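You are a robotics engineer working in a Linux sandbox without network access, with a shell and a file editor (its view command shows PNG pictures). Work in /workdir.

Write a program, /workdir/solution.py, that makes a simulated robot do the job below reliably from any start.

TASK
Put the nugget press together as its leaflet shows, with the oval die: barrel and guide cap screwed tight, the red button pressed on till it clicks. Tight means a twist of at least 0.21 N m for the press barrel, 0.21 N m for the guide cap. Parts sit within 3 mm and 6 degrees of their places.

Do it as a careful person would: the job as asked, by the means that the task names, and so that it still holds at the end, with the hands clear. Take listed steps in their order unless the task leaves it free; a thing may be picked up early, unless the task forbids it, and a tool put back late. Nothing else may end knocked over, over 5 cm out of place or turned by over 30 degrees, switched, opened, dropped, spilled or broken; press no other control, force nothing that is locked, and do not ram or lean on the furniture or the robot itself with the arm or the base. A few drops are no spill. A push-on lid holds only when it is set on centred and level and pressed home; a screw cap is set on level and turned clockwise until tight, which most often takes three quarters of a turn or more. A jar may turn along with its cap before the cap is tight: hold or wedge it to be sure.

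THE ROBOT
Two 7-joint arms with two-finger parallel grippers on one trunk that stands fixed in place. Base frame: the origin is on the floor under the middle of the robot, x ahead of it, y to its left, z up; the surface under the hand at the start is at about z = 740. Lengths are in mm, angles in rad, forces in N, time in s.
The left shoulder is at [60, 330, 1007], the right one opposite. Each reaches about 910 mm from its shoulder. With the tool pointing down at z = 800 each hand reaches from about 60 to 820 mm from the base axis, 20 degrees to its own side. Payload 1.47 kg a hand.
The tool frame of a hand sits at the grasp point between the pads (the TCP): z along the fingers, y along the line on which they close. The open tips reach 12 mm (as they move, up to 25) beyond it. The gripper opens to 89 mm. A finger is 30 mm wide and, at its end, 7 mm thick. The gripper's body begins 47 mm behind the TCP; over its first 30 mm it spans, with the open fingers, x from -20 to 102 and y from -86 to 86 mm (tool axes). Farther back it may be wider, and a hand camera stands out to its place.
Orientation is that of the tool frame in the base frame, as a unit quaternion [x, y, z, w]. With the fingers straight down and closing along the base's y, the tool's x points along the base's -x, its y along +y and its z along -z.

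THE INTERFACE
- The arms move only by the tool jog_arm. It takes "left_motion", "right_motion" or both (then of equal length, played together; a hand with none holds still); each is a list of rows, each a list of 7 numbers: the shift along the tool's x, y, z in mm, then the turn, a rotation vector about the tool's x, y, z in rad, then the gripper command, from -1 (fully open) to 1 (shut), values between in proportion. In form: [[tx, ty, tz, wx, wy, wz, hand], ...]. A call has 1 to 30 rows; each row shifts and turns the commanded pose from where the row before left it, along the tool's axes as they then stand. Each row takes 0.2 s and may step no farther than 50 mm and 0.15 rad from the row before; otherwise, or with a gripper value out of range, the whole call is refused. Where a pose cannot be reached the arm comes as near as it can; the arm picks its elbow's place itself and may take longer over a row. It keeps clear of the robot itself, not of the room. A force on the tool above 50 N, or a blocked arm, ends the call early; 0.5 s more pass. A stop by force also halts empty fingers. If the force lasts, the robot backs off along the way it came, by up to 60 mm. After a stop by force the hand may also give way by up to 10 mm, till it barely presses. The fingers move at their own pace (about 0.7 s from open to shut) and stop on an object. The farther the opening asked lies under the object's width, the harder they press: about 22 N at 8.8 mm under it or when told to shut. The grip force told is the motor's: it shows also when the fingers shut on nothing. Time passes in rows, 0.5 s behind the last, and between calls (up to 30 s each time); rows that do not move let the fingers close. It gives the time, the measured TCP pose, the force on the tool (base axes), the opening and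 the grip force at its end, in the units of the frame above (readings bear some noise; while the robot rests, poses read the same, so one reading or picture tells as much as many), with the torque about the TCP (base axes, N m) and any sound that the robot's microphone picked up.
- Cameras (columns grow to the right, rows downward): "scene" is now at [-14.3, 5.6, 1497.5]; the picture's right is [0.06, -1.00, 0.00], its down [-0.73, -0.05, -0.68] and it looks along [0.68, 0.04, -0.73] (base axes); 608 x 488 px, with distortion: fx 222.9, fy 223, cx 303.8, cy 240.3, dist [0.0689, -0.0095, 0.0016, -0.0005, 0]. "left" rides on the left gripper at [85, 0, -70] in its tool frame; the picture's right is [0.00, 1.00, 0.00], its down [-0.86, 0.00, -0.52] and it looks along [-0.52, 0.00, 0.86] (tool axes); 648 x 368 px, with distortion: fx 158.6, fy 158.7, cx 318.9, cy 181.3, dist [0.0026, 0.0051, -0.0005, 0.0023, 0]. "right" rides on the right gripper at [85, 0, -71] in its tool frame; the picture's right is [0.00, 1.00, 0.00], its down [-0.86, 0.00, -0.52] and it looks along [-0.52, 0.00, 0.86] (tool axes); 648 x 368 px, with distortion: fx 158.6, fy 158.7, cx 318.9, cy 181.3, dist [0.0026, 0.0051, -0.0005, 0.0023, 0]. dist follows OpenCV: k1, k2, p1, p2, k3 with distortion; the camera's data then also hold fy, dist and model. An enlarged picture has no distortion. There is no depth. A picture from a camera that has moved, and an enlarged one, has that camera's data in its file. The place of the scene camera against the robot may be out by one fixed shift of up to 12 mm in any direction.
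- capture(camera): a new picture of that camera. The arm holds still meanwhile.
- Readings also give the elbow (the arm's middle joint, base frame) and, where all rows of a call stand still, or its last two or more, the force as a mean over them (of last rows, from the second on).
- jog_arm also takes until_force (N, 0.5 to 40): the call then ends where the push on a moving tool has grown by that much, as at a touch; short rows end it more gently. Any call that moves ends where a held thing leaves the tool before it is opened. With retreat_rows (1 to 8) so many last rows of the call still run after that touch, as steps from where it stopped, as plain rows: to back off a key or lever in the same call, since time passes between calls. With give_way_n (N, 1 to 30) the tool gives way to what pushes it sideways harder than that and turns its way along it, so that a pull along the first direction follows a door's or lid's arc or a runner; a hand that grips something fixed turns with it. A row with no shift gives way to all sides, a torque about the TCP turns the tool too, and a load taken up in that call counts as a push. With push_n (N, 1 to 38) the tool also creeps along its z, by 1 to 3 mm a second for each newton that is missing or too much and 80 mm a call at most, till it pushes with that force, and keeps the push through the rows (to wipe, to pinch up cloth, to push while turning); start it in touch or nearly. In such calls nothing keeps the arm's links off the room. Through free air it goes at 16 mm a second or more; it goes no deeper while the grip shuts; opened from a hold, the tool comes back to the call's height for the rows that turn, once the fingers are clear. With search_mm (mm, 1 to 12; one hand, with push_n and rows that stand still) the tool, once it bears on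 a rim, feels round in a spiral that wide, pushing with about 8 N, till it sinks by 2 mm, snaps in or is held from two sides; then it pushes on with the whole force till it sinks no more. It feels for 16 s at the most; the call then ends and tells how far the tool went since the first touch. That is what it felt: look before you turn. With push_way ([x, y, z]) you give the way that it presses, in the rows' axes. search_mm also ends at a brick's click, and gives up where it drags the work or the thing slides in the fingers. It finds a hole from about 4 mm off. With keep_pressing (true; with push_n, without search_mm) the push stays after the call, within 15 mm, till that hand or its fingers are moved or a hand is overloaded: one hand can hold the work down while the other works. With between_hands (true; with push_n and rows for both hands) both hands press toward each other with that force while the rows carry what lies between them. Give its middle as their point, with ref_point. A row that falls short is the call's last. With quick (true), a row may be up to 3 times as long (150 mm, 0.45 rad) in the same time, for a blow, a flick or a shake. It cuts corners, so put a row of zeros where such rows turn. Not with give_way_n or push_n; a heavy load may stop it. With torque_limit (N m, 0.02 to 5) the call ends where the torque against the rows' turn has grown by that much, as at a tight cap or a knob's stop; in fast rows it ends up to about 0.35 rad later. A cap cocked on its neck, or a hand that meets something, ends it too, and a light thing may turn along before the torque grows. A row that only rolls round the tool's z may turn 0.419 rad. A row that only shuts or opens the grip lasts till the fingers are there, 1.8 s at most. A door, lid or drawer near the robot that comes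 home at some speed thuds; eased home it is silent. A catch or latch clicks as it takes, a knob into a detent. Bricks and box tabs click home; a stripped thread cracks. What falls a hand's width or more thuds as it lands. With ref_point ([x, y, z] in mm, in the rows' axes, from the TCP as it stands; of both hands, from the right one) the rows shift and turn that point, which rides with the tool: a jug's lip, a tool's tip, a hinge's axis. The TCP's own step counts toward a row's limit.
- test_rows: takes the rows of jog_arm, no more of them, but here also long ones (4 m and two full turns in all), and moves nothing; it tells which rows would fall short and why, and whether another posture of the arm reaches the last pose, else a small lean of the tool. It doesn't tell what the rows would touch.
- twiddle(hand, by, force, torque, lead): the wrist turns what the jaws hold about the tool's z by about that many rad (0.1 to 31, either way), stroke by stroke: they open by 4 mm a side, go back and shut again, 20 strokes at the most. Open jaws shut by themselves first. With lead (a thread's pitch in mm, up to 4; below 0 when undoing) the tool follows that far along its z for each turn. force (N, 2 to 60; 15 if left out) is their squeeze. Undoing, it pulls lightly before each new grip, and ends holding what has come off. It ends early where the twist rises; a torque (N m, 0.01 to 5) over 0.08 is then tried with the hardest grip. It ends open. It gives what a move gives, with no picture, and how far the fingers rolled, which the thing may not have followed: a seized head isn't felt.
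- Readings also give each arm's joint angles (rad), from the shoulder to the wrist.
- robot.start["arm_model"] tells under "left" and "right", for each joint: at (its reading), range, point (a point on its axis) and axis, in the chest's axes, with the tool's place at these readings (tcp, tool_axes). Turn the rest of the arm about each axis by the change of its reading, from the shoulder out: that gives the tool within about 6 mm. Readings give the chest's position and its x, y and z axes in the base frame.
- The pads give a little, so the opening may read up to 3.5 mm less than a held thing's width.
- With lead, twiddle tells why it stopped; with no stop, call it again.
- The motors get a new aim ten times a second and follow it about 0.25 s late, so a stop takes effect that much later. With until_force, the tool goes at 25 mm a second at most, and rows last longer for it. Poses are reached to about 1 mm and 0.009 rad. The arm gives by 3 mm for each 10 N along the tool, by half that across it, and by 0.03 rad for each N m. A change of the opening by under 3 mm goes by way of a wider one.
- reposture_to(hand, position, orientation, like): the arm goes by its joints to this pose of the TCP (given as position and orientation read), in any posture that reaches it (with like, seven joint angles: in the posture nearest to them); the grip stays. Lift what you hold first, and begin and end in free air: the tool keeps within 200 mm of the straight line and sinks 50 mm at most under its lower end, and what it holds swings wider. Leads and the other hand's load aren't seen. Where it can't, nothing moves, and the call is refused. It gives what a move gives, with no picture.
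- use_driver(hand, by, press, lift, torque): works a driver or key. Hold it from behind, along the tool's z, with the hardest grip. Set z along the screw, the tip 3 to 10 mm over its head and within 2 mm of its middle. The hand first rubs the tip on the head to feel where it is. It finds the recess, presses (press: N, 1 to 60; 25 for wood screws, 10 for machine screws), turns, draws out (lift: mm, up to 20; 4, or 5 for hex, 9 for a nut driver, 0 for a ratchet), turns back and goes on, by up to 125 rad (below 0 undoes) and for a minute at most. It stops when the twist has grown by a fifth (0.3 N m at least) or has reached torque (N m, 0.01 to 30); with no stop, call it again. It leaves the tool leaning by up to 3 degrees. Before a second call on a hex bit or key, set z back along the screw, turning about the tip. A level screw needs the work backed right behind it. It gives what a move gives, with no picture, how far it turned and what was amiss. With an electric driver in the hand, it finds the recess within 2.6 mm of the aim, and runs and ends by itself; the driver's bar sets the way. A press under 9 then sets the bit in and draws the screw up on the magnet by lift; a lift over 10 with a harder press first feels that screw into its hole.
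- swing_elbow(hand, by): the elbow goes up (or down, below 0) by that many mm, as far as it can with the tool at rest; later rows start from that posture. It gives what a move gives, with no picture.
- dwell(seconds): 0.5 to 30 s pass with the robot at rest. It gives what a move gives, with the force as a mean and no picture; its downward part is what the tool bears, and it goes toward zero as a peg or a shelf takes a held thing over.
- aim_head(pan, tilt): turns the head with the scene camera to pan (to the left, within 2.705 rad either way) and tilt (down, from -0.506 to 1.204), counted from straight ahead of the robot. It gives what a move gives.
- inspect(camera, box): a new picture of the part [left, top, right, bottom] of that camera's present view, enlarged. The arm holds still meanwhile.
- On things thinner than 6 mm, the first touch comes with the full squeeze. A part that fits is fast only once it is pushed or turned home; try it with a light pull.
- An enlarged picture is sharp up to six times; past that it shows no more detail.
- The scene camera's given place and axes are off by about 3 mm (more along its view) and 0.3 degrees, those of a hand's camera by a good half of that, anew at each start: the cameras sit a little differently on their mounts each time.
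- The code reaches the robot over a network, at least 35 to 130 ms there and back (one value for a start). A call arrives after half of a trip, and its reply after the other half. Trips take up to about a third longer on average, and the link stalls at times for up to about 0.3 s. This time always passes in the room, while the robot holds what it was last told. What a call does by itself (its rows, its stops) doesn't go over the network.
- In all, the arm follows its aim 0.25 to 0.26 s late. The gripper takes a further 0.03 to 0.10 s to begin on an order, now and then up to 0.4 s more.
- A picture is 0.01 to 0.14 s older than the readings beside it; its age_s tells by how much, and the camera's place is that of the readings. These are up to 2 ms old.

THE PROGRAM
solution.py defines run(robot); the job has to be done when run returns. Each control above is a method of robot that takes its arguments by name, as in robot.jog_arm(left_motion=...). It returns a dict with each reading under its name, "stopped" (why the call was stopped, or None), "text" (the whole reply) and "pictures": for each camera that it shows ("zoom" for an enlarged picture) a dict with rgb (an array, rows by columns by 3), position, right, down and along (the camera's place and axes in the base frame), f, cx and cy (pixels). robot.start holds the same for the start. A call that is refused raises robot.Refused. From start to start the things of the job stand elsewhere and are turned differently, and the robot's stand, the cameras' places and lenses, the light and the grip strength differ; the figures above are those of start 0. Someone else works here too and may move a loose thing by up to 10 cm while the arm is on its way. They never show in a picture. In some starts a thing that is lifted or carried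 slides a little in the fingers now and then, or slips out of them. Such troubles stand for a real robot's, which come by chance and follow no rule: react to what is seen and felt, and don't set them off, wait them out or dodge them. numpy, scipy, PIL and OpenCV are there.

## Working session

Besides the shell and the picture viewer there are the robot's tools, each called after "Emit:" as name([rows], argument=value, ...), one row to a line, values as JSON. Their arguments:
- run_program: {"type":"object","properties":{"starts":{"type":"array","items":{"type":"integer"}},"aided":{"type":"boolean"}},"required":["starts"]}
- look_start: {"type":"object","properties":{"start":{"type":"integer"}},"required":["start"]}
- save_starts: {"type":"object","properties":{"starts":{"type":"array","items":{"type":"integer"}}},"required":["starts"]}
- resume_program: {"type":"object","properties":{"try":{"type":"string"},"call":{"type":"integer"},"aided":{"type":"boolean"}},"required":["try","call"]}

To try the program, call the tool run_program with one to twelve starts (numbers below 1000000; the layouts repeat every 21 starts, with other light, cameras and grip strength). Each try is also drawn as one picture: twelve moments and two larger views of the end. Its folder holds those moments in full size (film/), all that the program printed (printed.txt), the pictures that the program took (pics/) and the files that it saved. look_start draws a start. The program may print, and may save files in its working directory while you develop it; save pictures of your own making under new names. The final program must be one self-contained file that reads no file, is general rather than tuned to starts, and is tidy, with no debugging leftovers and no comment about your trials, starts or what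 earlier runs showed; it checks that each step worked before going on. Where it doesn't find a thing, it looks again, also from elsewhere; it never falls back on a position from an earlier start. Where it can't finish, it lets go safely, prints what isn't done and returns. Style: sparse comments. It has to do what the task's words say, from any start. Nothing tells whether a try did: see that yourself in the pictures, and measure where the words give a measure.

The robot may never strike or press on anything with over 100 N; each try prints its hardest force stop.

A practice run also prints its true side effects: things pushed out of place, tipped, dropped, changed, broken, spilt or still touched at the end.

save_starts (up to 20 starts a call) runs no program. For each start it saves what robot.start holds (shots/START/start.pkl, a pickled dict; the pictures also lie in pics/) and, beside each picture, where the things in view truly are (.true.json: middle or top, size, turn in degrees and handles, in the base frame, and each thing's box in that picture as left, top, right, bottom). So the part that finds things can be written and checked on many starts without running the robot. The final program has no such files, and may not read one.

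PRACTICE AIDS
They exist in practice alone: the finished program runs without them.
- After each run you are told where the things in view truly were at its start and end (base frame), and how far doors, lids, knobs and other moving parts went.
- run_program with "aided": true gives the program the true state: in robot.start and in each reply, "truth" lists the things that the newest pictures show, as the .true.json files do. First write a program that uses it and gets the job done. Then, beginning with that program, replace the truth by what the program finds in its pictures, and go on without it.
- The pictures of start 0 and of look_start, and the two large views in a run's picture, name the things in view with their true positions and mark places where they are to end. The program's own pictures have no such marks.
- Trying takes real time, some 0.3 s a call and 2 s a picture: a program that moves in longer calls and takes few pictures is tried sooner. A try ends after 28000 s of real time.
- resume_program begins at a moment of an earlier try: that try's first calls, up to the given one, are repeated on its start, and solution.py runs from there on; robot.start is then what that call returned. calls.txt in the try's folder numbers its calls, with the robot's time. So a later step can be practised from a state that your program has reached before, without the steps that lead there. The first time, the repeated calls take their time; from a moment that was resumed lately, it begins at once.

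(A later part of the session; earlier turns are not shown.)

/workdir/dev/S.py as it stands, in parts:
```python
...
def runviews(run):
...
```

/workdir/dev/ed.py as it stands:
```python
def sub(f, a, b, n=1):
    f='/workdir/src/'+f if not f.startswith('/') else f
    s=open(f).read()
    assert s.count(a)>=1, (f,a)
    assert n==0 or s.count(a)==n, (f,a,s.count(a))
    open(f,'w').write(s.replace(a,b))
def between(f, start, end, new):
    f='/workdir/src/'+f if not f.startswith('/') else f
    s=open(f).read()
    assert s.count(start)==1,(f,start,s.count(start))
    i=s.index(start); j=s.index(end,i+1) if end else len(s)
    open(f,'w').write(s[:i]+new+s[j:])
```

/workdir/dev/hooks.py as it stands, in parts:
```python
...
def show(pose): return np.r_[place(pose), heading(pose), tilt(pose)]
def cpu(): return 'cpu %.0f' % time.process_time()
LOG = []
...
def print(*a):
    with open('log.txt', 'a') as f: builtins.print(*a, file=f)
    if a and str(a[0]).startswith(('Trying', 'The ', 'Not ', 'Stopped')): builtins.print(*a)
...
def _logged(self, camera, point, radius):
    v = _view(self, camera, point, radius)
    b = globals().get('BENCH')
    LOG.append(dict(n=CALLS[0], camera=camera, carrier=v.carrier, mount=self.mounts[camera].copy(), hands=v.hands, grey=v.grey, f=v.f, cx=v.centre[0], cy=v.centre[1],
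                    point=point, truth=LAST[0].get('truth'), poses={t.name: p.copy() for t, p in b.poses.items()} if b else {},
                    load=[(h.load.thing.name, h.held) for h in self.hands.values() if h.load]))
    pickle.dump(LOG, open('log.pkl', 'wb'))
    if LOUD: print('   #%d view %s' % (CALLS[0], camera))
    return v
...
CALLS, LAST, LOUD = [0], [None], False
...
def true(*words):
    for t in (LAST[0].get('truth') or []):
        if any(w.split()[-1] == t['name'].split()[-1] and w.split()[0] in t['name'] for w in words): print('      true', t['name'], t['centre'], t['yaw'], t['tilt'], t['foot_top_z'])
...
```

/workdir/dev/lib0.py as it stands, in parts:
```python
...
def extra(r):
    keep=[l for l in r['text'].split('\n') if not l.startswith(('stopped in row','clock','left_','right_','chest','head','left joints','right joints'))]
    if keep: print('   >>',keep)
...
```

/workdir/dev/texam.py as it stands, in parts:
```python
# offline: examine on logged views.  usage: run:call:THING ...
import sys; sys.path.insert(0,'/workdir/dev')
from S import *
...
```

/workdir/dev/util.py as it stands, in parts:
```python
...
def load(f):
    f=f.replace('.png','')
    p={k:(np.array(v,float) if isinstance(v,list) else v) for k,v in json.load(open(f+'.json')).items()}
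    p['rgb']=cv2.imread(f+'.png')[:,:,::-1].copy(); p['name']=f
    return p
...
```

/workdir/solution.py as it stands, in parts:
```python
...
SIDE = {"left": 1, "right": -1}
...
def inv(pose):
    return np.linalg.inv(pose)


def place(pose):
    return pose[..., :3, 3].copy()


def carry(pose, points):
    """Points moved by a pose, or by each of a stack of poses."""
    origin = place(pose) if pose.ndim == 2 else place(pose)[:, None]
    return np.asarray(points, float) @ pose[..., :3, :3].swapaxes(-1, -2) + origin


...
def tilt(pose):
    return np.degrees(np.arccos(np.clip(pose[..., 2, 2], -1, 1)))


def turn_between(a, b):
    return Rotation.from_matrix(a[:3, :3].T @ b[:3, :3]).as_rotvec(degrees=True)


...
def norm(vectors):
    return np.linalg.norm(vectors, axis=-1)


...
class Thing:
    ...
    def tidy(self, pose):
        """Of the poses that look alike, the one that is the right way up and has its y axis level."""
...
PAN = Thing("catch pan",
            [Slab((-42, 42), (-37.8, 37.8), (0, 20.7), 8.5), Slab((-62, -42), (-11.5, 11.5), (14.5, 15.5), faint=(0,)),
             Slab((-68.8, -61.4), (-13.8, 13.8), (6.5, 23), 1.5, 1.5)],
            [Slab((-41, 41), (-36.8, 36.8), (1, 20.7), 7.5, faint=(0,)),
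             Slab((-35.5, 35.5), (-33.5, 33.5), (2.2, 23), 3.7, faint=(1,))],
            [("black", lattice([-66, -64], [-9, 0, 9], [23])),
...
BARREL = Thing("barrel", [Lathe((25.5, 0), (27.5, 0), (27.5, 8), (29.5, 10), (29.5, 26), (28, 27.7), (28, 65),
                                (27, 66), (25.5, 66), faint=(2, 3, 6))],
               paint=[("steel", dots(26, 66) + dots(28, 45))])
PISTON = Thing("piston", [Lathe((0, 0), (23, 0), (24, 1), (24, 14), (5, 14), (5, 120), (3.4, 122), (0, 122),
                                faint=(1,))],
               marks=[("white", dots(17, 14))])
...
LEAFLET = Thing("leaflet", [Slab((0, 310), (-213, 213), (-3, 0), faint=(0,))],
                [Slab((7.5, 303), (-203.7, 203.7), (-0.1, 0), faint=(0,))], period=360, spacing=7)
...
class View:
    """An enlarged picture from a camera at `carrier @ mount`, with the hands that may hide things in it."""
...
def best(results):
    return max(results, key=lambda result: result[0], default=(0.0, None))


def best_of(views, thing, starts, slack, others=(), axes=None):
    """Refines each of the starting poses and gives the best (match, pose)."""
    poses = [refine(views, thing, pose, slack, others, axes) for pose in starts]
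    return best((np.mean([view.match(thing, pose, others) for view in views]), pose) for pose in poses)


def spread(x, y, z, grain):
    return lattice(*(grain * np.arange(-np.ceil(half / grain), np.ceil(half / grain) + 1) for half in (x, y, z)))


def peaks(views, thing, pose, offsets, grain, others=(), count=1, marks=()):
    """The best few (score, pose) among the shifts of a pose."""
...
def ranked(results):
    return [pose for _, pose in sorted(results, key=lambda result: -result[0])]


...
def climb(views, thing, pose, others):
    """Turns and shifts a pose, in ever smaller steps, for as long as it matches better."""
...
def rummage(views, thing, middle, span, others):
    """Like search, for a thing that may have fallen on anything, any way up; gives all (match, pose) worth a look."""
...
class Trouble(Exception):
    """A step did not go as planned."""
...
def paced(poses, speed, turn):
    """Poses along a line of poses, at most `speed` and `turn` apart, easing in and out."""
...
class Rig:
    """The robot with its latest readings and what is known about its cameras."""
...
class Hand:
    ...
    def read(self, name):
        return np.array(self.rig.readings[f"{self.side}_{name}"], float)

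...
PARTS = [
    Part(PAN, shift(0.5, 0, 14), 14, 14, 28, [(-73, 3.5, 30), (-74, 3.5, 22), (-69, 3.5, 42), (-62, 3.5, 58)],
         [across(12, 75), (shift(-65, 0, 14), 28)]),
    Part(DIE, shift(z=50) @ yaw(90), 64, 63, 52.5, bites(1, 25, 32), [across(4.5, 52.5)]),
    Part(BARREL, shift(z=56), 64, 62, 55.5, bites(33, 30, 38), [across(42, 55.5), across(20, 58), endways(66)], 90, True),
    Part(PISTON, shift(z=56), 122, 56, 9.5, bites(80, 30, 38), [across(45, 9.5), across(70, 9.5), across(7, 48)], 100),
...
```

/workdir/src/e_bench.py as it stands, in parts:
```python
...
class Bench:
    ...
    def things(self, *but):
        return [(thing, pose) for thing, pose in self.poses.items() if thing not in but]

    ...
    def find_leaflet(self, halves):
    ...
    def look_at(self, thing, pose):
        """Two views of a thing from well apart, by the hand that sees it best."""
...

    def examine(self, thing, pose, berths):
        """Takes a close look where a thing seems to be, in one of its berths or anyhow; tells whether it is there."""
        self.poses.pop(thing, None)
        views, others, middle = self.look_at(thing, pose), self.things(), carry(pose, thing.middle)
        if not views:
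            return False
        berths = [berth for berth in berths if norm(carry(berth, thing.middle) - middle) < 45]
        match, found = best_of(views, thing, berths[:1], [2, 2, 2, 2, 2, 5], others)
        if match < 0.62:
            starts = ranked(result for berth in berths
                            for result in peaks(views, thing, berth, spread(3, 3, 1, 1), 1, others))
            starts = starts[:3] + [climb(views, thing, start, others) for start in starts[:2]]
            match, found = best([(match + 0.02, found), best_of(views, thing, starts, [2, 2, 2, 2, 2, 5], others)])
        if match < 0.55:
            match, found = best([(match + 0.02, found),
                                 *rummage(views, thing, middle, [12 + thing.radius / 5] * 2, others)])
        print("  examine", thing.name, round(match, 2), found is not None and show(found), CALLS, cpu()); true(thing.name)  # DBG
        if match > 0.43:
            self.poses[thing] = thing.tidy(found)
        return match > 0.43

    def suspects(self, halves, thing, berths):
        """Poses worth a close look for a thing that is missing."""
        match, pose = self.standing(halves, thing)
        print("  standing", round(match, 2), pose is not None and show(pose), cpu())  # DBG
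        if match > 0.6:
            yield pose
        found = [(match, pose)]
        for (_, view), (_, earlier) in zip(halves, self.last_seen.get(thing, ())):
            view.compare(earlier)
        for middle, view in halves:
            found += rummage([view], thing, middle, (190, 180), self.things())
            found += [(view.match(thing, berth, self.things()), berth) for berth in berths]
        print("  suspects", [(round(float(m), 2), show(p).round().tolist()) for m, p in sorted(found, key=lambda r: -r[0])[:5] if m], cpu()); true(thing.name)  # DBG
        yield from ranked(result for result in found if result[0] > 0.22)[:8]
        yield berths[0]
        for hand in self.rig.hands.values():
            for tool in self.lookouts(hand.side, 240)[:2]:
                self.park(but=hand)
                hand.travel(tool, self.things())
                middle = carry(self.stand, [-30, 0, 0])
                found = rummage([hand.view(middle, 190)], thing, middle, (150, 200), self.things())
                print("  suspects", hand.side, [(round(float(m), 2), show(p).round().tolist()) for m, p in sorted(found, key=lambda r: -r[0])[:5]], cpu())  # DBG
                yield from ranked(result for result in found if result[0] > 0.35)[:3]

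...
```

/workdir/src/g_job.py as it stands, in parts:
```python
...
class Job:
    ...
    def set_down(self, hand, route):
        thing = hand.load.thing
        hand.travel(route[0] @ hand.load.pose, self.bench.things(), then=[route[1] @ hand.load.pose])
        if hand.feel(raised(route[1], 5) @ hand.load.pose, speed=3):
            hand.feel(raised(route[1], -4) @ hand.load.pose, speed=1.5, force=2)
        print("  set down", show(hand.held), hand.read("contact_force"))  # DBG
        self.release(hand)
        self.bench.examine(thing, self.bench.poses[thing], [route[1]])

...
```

View /tmp/m.png

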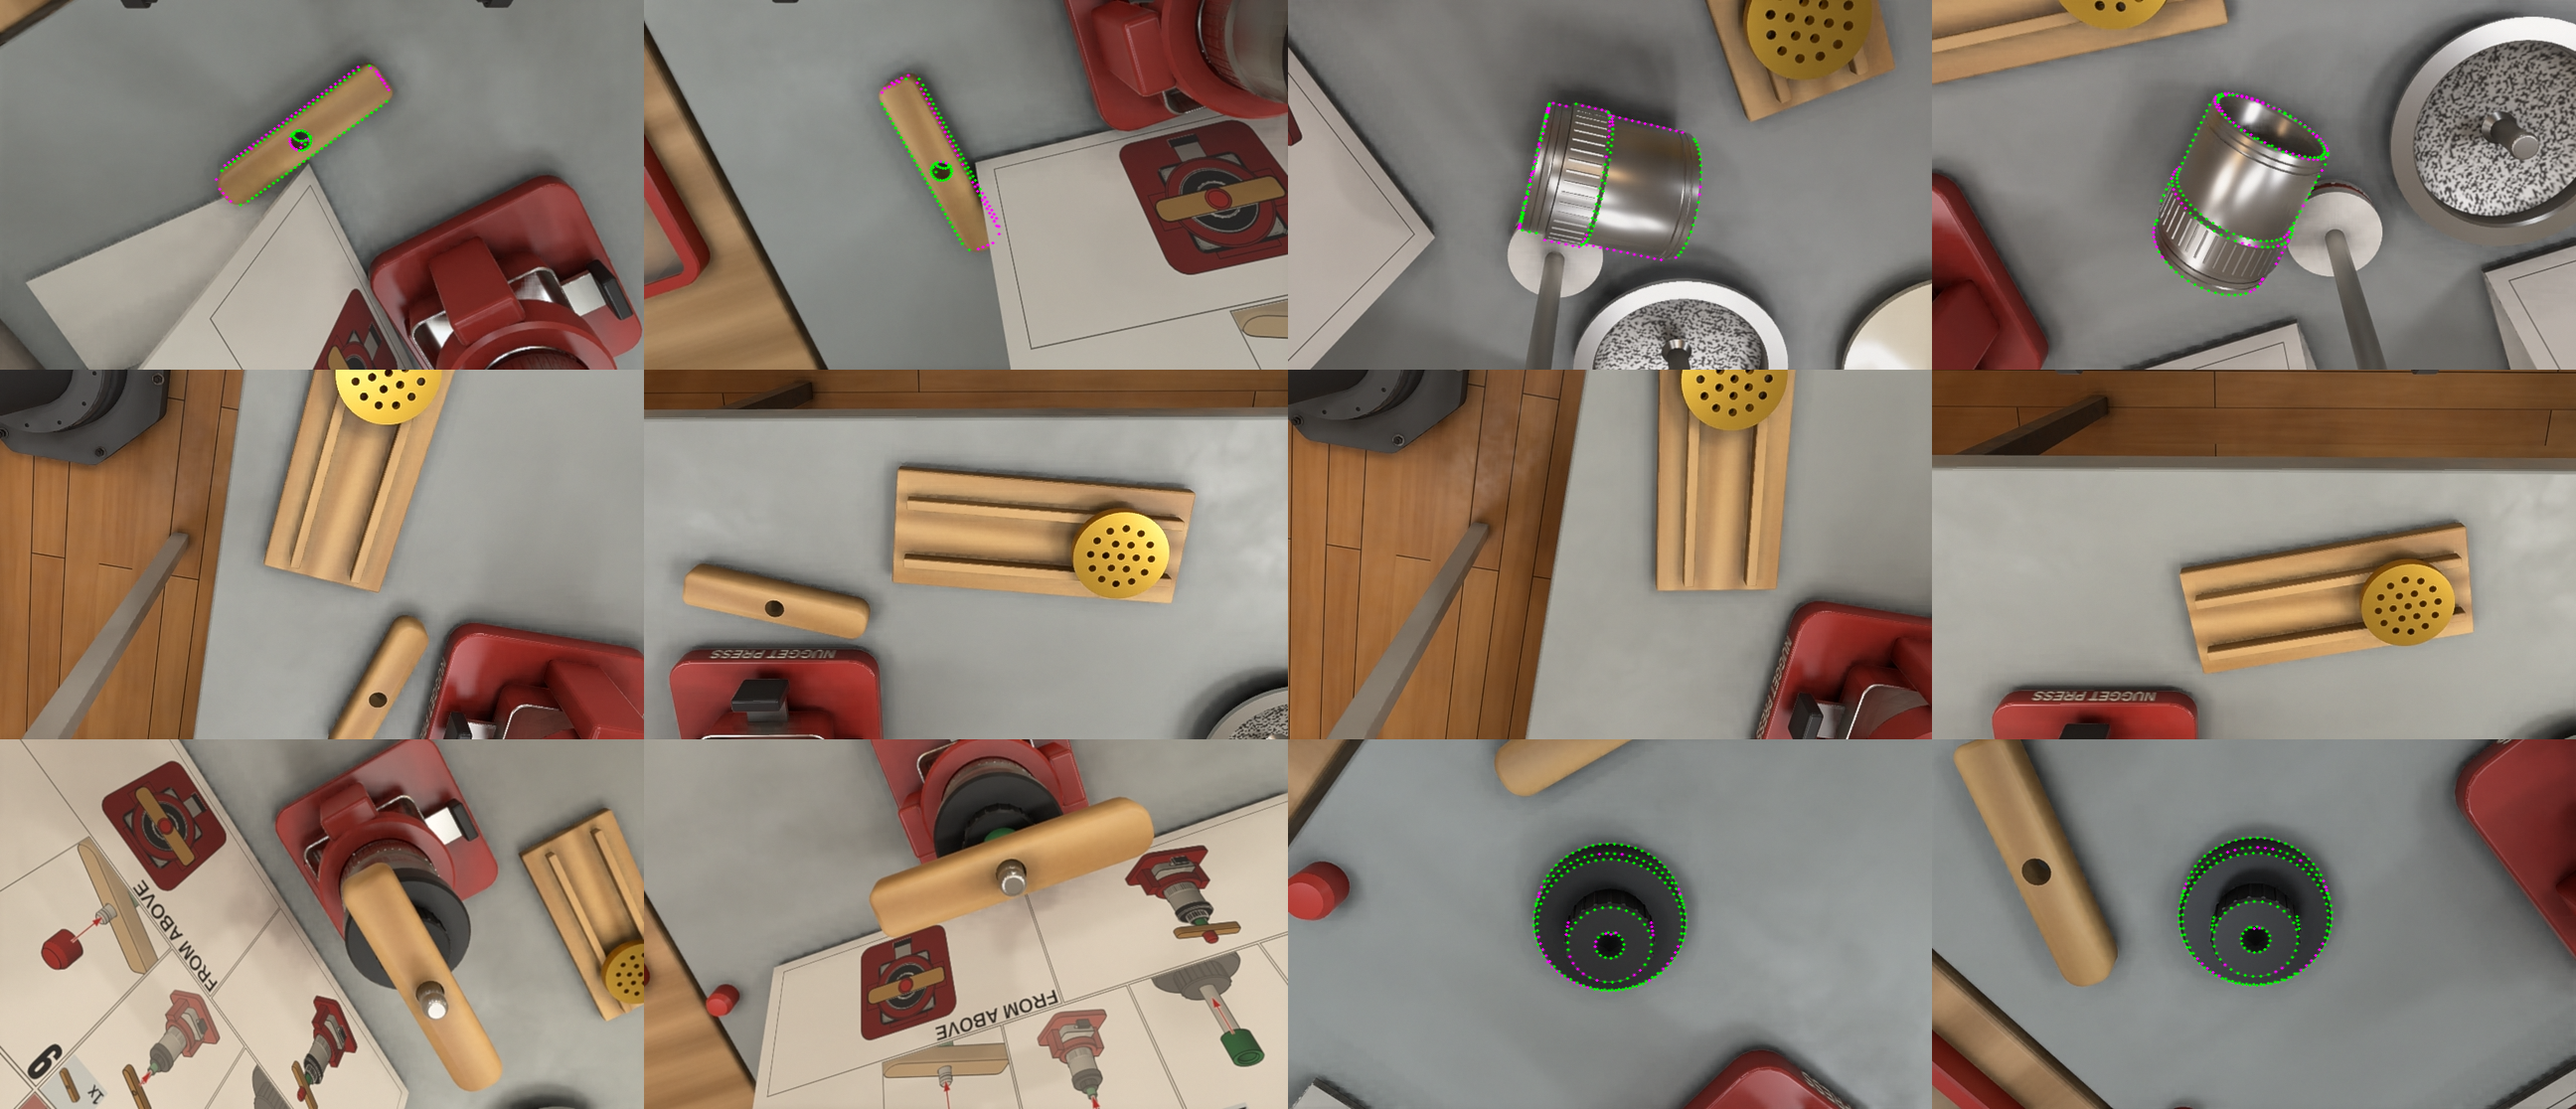

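```bash
cd /workdir && for s in 1 4 5 8 10 11; do echo $s $(stat -c %y runs/020_start$s/solution.py | cut -c12-19) $(stat -c %y runs/020_start$s/log.txt | cut -c12-19) $(stat -c %y runs/020_start$s/film.png | cut -c12-19) $(ls -t runs/020_start$s/pics | tail -1 | xargs -I{} stat -c %y runs/020_start$s/pics/{} | cut -c12-19) $(grep -o "cpu [0-9]*" runs/020_start$s/log.txt | tail -1); done
cat > /tmp/e.py <<'EOF'
import sys; sys.path.insert(0,'/workdir/dev')
from ed import *
between('e_bench.py','    def examine(','    def suspects(','''    def examine(self, thing, pose, berths=()):
        """Takes a close look where a thing seems to be, in one of its berths or anyhow; tells whether it is there."""
        self.poses.pop(thing, None)
        views, others, middle = self.look_at(thing, pose), self.things(), carry(pose, thing.middle)
        if not views:
            return False
        slack, enough = [2, 2, 2, 2, 2, 5], 0.4 if thing in (PAN, BARREL, PISTON) else 0.48
        berths = [berth for berth in berths if norm(carry(berth, thing.middle) - middle) < 70]
        match, found = best_of(views, thing, berths[:1], slack, others)
        if match < enough + 0.16:
            starts = ranked(result for berth in (*berths, pose)
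                            for result in peaks(views, thing, berth, spread(4, 4, 1, 1), 1, others))
            starts = starts[:3] + [climb(views, thing, start, others) for start in starts[:2]]
            match, found = best([(match + 0.02, found), best_of(views, thing, starts, slack, others)])
        if match < enough + 0.12:
            match, found = best([(match, found), *rummage(views, thing, middle, [12 + thing.radius / 5] * 2, others)])
        print("  examine", thing.name, round(match, 2), found is not None and show(found), CALLS, cpu()); true(thing.name)  # DBG
        if match > enough:
            self.poses[thing] = thing.tidy(found)
        return match > enough

''')
sub('g_job.py','self.bench.examine(thing, self.bench.poses[thing], [route[1]])','self.bench.examine(thing, self.bench.poses[thing])')
EOF
python /tmp/e.py
cat > dev/mk.py <<'EOF'
# mk.py [resume RUN CALL NDONE] [drop NAME:FRACTION[:NTH] ...]  -> builds a dev solution
import sys,pickle,base64,glob,os,subprocess,zlib
import numpy as np
a=sys.argv[1:]; out='\n'
if a and a[0]=='resume':
    run,call,nd=a[1],int(a[2]),int(a[3]); a=a[4:]
    sys.path.insert(0,'/workdir/dev'); from S import runviews
    import cv2
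    Ls=runviews(run); off=Ls[0].e.get('off',0)
    before=[l for l in Ls if l.n<=call]; after=[l for l in Ls if l.n>call]
    st=int(run.split('start')[1])
    cal=[l for l in Ls if l.n>36] or Ls
    mounts={l.camera:l.e['mount'] for l in cal}; greys={l.camera:l.e['grey'] for l in Ls}
    state=Ls[0].e.get('state')
    if state: mounts,greys={**state['mounts'],**mounts},{**state['greys'],**greys}
    lenses=(state or {}).get('lenses') or Ls[0].e.get('lenses') or pickle.load(open(f'/workdir/shots/{st}/start.pkl','rb'))['pictures']
    lenses={c:{k:(np.zeros((*np.shape(v)[:2],0),np.uint8) if k=='rgb' else v) for k,v in p.items()} for c,p in lenses.items()}
    poses=dict((after or before)[0 if after else -1].e['poses'])
    sc=[l for l in before if l.camera=='scene'][-2:]
    seen=[(l.e['point'],{k:l.e[k] for k in ('f','cx','cy','carrier')},cv2.imencode('.png',cv2.imread(l.file))[1].tobytes()) for l in sc]
    blob=base64.b85encode(zlib.compress(pickle.dumps(dict(mounts=mounts,greys=greys,lenses=lenses,poses=poses,seen=seen,nd=nd,call=call)))).decode()
    out+=f'STATE={blob!r}\n'+open('/workdir/dev/restore.py').read()
if a and a[0]=='drop':
    out+='DROPS=%r\n'%[(x.split(':')[0],float(x.split(':')[1])) for x in a[1:] if ':' in x]+open('/workdir/dev/drop.py').read()
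for x in a:
    if x.endswith('.py'): out+=open(x).read()
open('/tmp/extra.py','w').write(out)
subprocess.run(['/workdir/build.sh','dev','/tmp/extra.py'])
EOF
cat > dev/restore.py <<'EOF'
import base64, zlib
STATE = pickle.loads(zlib.decompress(base64.b85decode(STATE)))
CALLS[0] = STATE['call']
def _rinit(self, robot):
    self.robot, self.readings = robot, robot.start
    if 'left_position' not in self.readings: self.readings = robot.dwell(seconds=0.5); CALLS[0] += 1
    self.hands = {side: Hand(self, side) for side in SIDE}
    for h in self.hands.values(): h.opening = round(h.width)
    self.lenses, self.mounts, self.greys = STATE['lenses'], STATE['mounts'], STATE['greys']
Rig.__init__ = _rinit
def _prepare(self):
    T = {t.name: t for t in list(globals().values()) if isinstance(t, Thing)}
    b = self.bench
    b.poses = {T[n]: p for n, p in STATE['poses'].items()}
    halves = []
    for point, e, png in STATE['seen']:
        v = View(dict(e, rgb=cv2.imdecode(np.frombuffer(png, np.uint8), 1)[:, :, ::-1]), 'scene', e['carrier'], STATE['mounts']['scene']); v.grey = STATE['greys']['scene']
        halves.append((point, v))
    b.last_seen = {t: halves for t in T.values()}
    if LEAFLET not in b.poses or tilt(b.poses[LEAFLET]) < 30: b.find_leaflet(halves)
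    for part in PARTS[:STATE['nd']]:
        b.poses[part.thing] = b.stand @ part.seat; self.fast.add(part)
Job.prepare = _prepare
EOF
cat > dev/drop.py <<'EOF'
_move = Hand.move
def _dropping(self, *legs, speed=30):
    todo = [d for d in DROPS if self.load and d[0] in self.load.thing.name]
    if not todo or len(legs) < 3 or CARRY[0] != 'install':
        return _move(self, *legs, speed=speed)
    DROPS.remove(todo[0])
    path = [self.pose]
    for leg in legs:
        if norm(place(leg[-1]) - place(path[-1])) > 1 or norm(turn_between(path[-1], leg[-1])) > 0.5:
            path += paced([path[-1], *leg], speed, 7)
    k = min(int(todo[0][1] * len(path)), len(path) - 1)
    rows = self.rows(path + [path[-1]] * 4)[:k + 3]
    for r in rows[k:]: r[6] = 1 - 2 * min(self.load.width + 25, 89) / 89
    print('   DROP', self.load.thing.name, show(path[k] @ inv(self.load.pose)))
    for first in range(0, len(rows), 30):
        self.rig.call('jog_arm', **{f'{self.side}_motion': rows[first:first + 30]})
    self.rig.call('dwell', seconds=1.0)
    self.rig.call('jog_arm', **{f'{self.side}_motion': self.rows([self.pose])})
    self.parked = False
    raise Trouble(f'the {self.load.thing.name} slipped from the fingers (test)')
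Hand.move = _dropping
CARRY = ['']
_install = Job.install
def _inst(self, part):
    CARRY[0] = 'install'
    try: return _install(self, part)
    finally: CARRY[0] = ''
Job.install = _inst
EOF
python - <<'EOF'
import sys; sys.path.insert(0,'/workdir/dev')
from ed import *
sub('/workdir/dev/hooks.py',"    pickle.dump(LOG,","    if len(LOG) == 1: LOG[0].update(lenses={c: {k: (np.zeros((*np.shape(v)[:2], 0), np.uint8) if k == 'rgb' else v) for k, v in p.items()} for c, p in self.lenses.items()}, state=globals().get('STATE') and {k: STATE[k] for k in ('mounts', 'greys', 'lenses')})\n    pickle.dump(LOG,")
EOF
python dev/mk.py resume 020_start1 440 6 drop handle:0.55 button:0.5
```

```text
1 03:22:59 04:05:13 00:00:00 00:00:00 cpu 525
4 03:22:58 04:06:10 00:00:00 00:00:00 cpu 757
5 03:23:23 03:55:54 00:00:00 00:00:00 cpu 421
8 03:22:59 04:02:04 00:00:00 00:00:00 cpu 567
10 03:23:19 03:59:47 00:00:00 00:00:00 cpu 574
11 03:22:58 03:52:47 00:00:00 00:00:00 cpu 341
1870 solution.py
```

Emit:
resume_program(try="020_start1", call=440, aided=true)

```text
start 1: the program ran to its end; ended at 2119 s after 664 calls; force stops 0; side effects: none; picture: runs/021_start1/film.png
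truly, at the start (base frame, mm): catch pan middle [707.0, -238.0, 751.0], turned -103.0 degrees; oval die middle [566.0, 51.0, 758.0], turned -75.0 degrees; press piston middle [709.0, 159.0, 801.0], turned -83.0 degrees; portion sleeve middle [535.0, -34.0, 747.0], turned -129.0 degrees; press handle middle [571.0, -277.0, 747.0], turned -21.0 degrees; press barrel middle [688.0, 49.0, 773.0], turned 33.0 degrees; guide cap middle [555.0, -185.0, 753.0], turned -105.0 degrees; handle button middle [711.0, -328.0, 748.0], turned 69.0 degrees; noodle die middle [573.0, 137.0, 758.0], turned -95.0 degrees; die board middle [570.0, 94.0, 747.0], turned -95.0 degrees; nugget press stand middle [713.0, -70.0, 772.0], turned -90.0 degrees; enamel pot cover middle [598.0, 340.0, 761.0], turned -90.0 degrees
truly, at the end (base frame, mm): catch pan middle [710.0, -68.0, 765.0], turned -89.0 degrees; oval die middle [723.0, -69.0, 793.0], turned -90.0 degrees; press piston middle [724.0, -69.0, 857.0], turned -82.0 degrees; portion sleeve middle [723.0, -69.0, 886.0], turned -127.0 degrees; press handle middle [723.0, -70.0, 900.0], turned 90.0 degrees; press barrel middle [723.0, -70.0, 829.0], turned 33.0 degrees; guide cap middle [723.0, -70.0, 866.0], turned -83.0 degrees; handle button middle [724.0, -69.0, 916.0], turned 158.0 degrees; gold divider middle [568.0, -607.0, 768.0], turned -90.0 degrees; charcoal cartridge middle [588.0, 530.0, 761.0], turned -90.0 degrees; gold divider middle [568.0, -637.0, 768.0], turned -90.0 degrees; divider holder middle [568.0, -622.0, 749.0], turned -90.0 degrees; party box cover middle [628.0, -472.0, 757.0], turned 0.0 degrees; enamel pot cover middle [598.0, 340.0, 761.0], turned -90.0 degrees; oil filter pot middle [723.0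, 425.0, 790.0], turned -90.0 degrees; filter bowl middle [723.0, 597.0, 772.0], turned -90.0 degrees
Trying again: the handle slipped from the fingers (test).
Trying again: the button slipped from the fingers (test).
Trying again: the right hand finds no way.
Trying again: the right hand finds no way.
Trying again: the right hand finds no way.
Trying again: the right hand finds no way.
The press is put together.
```

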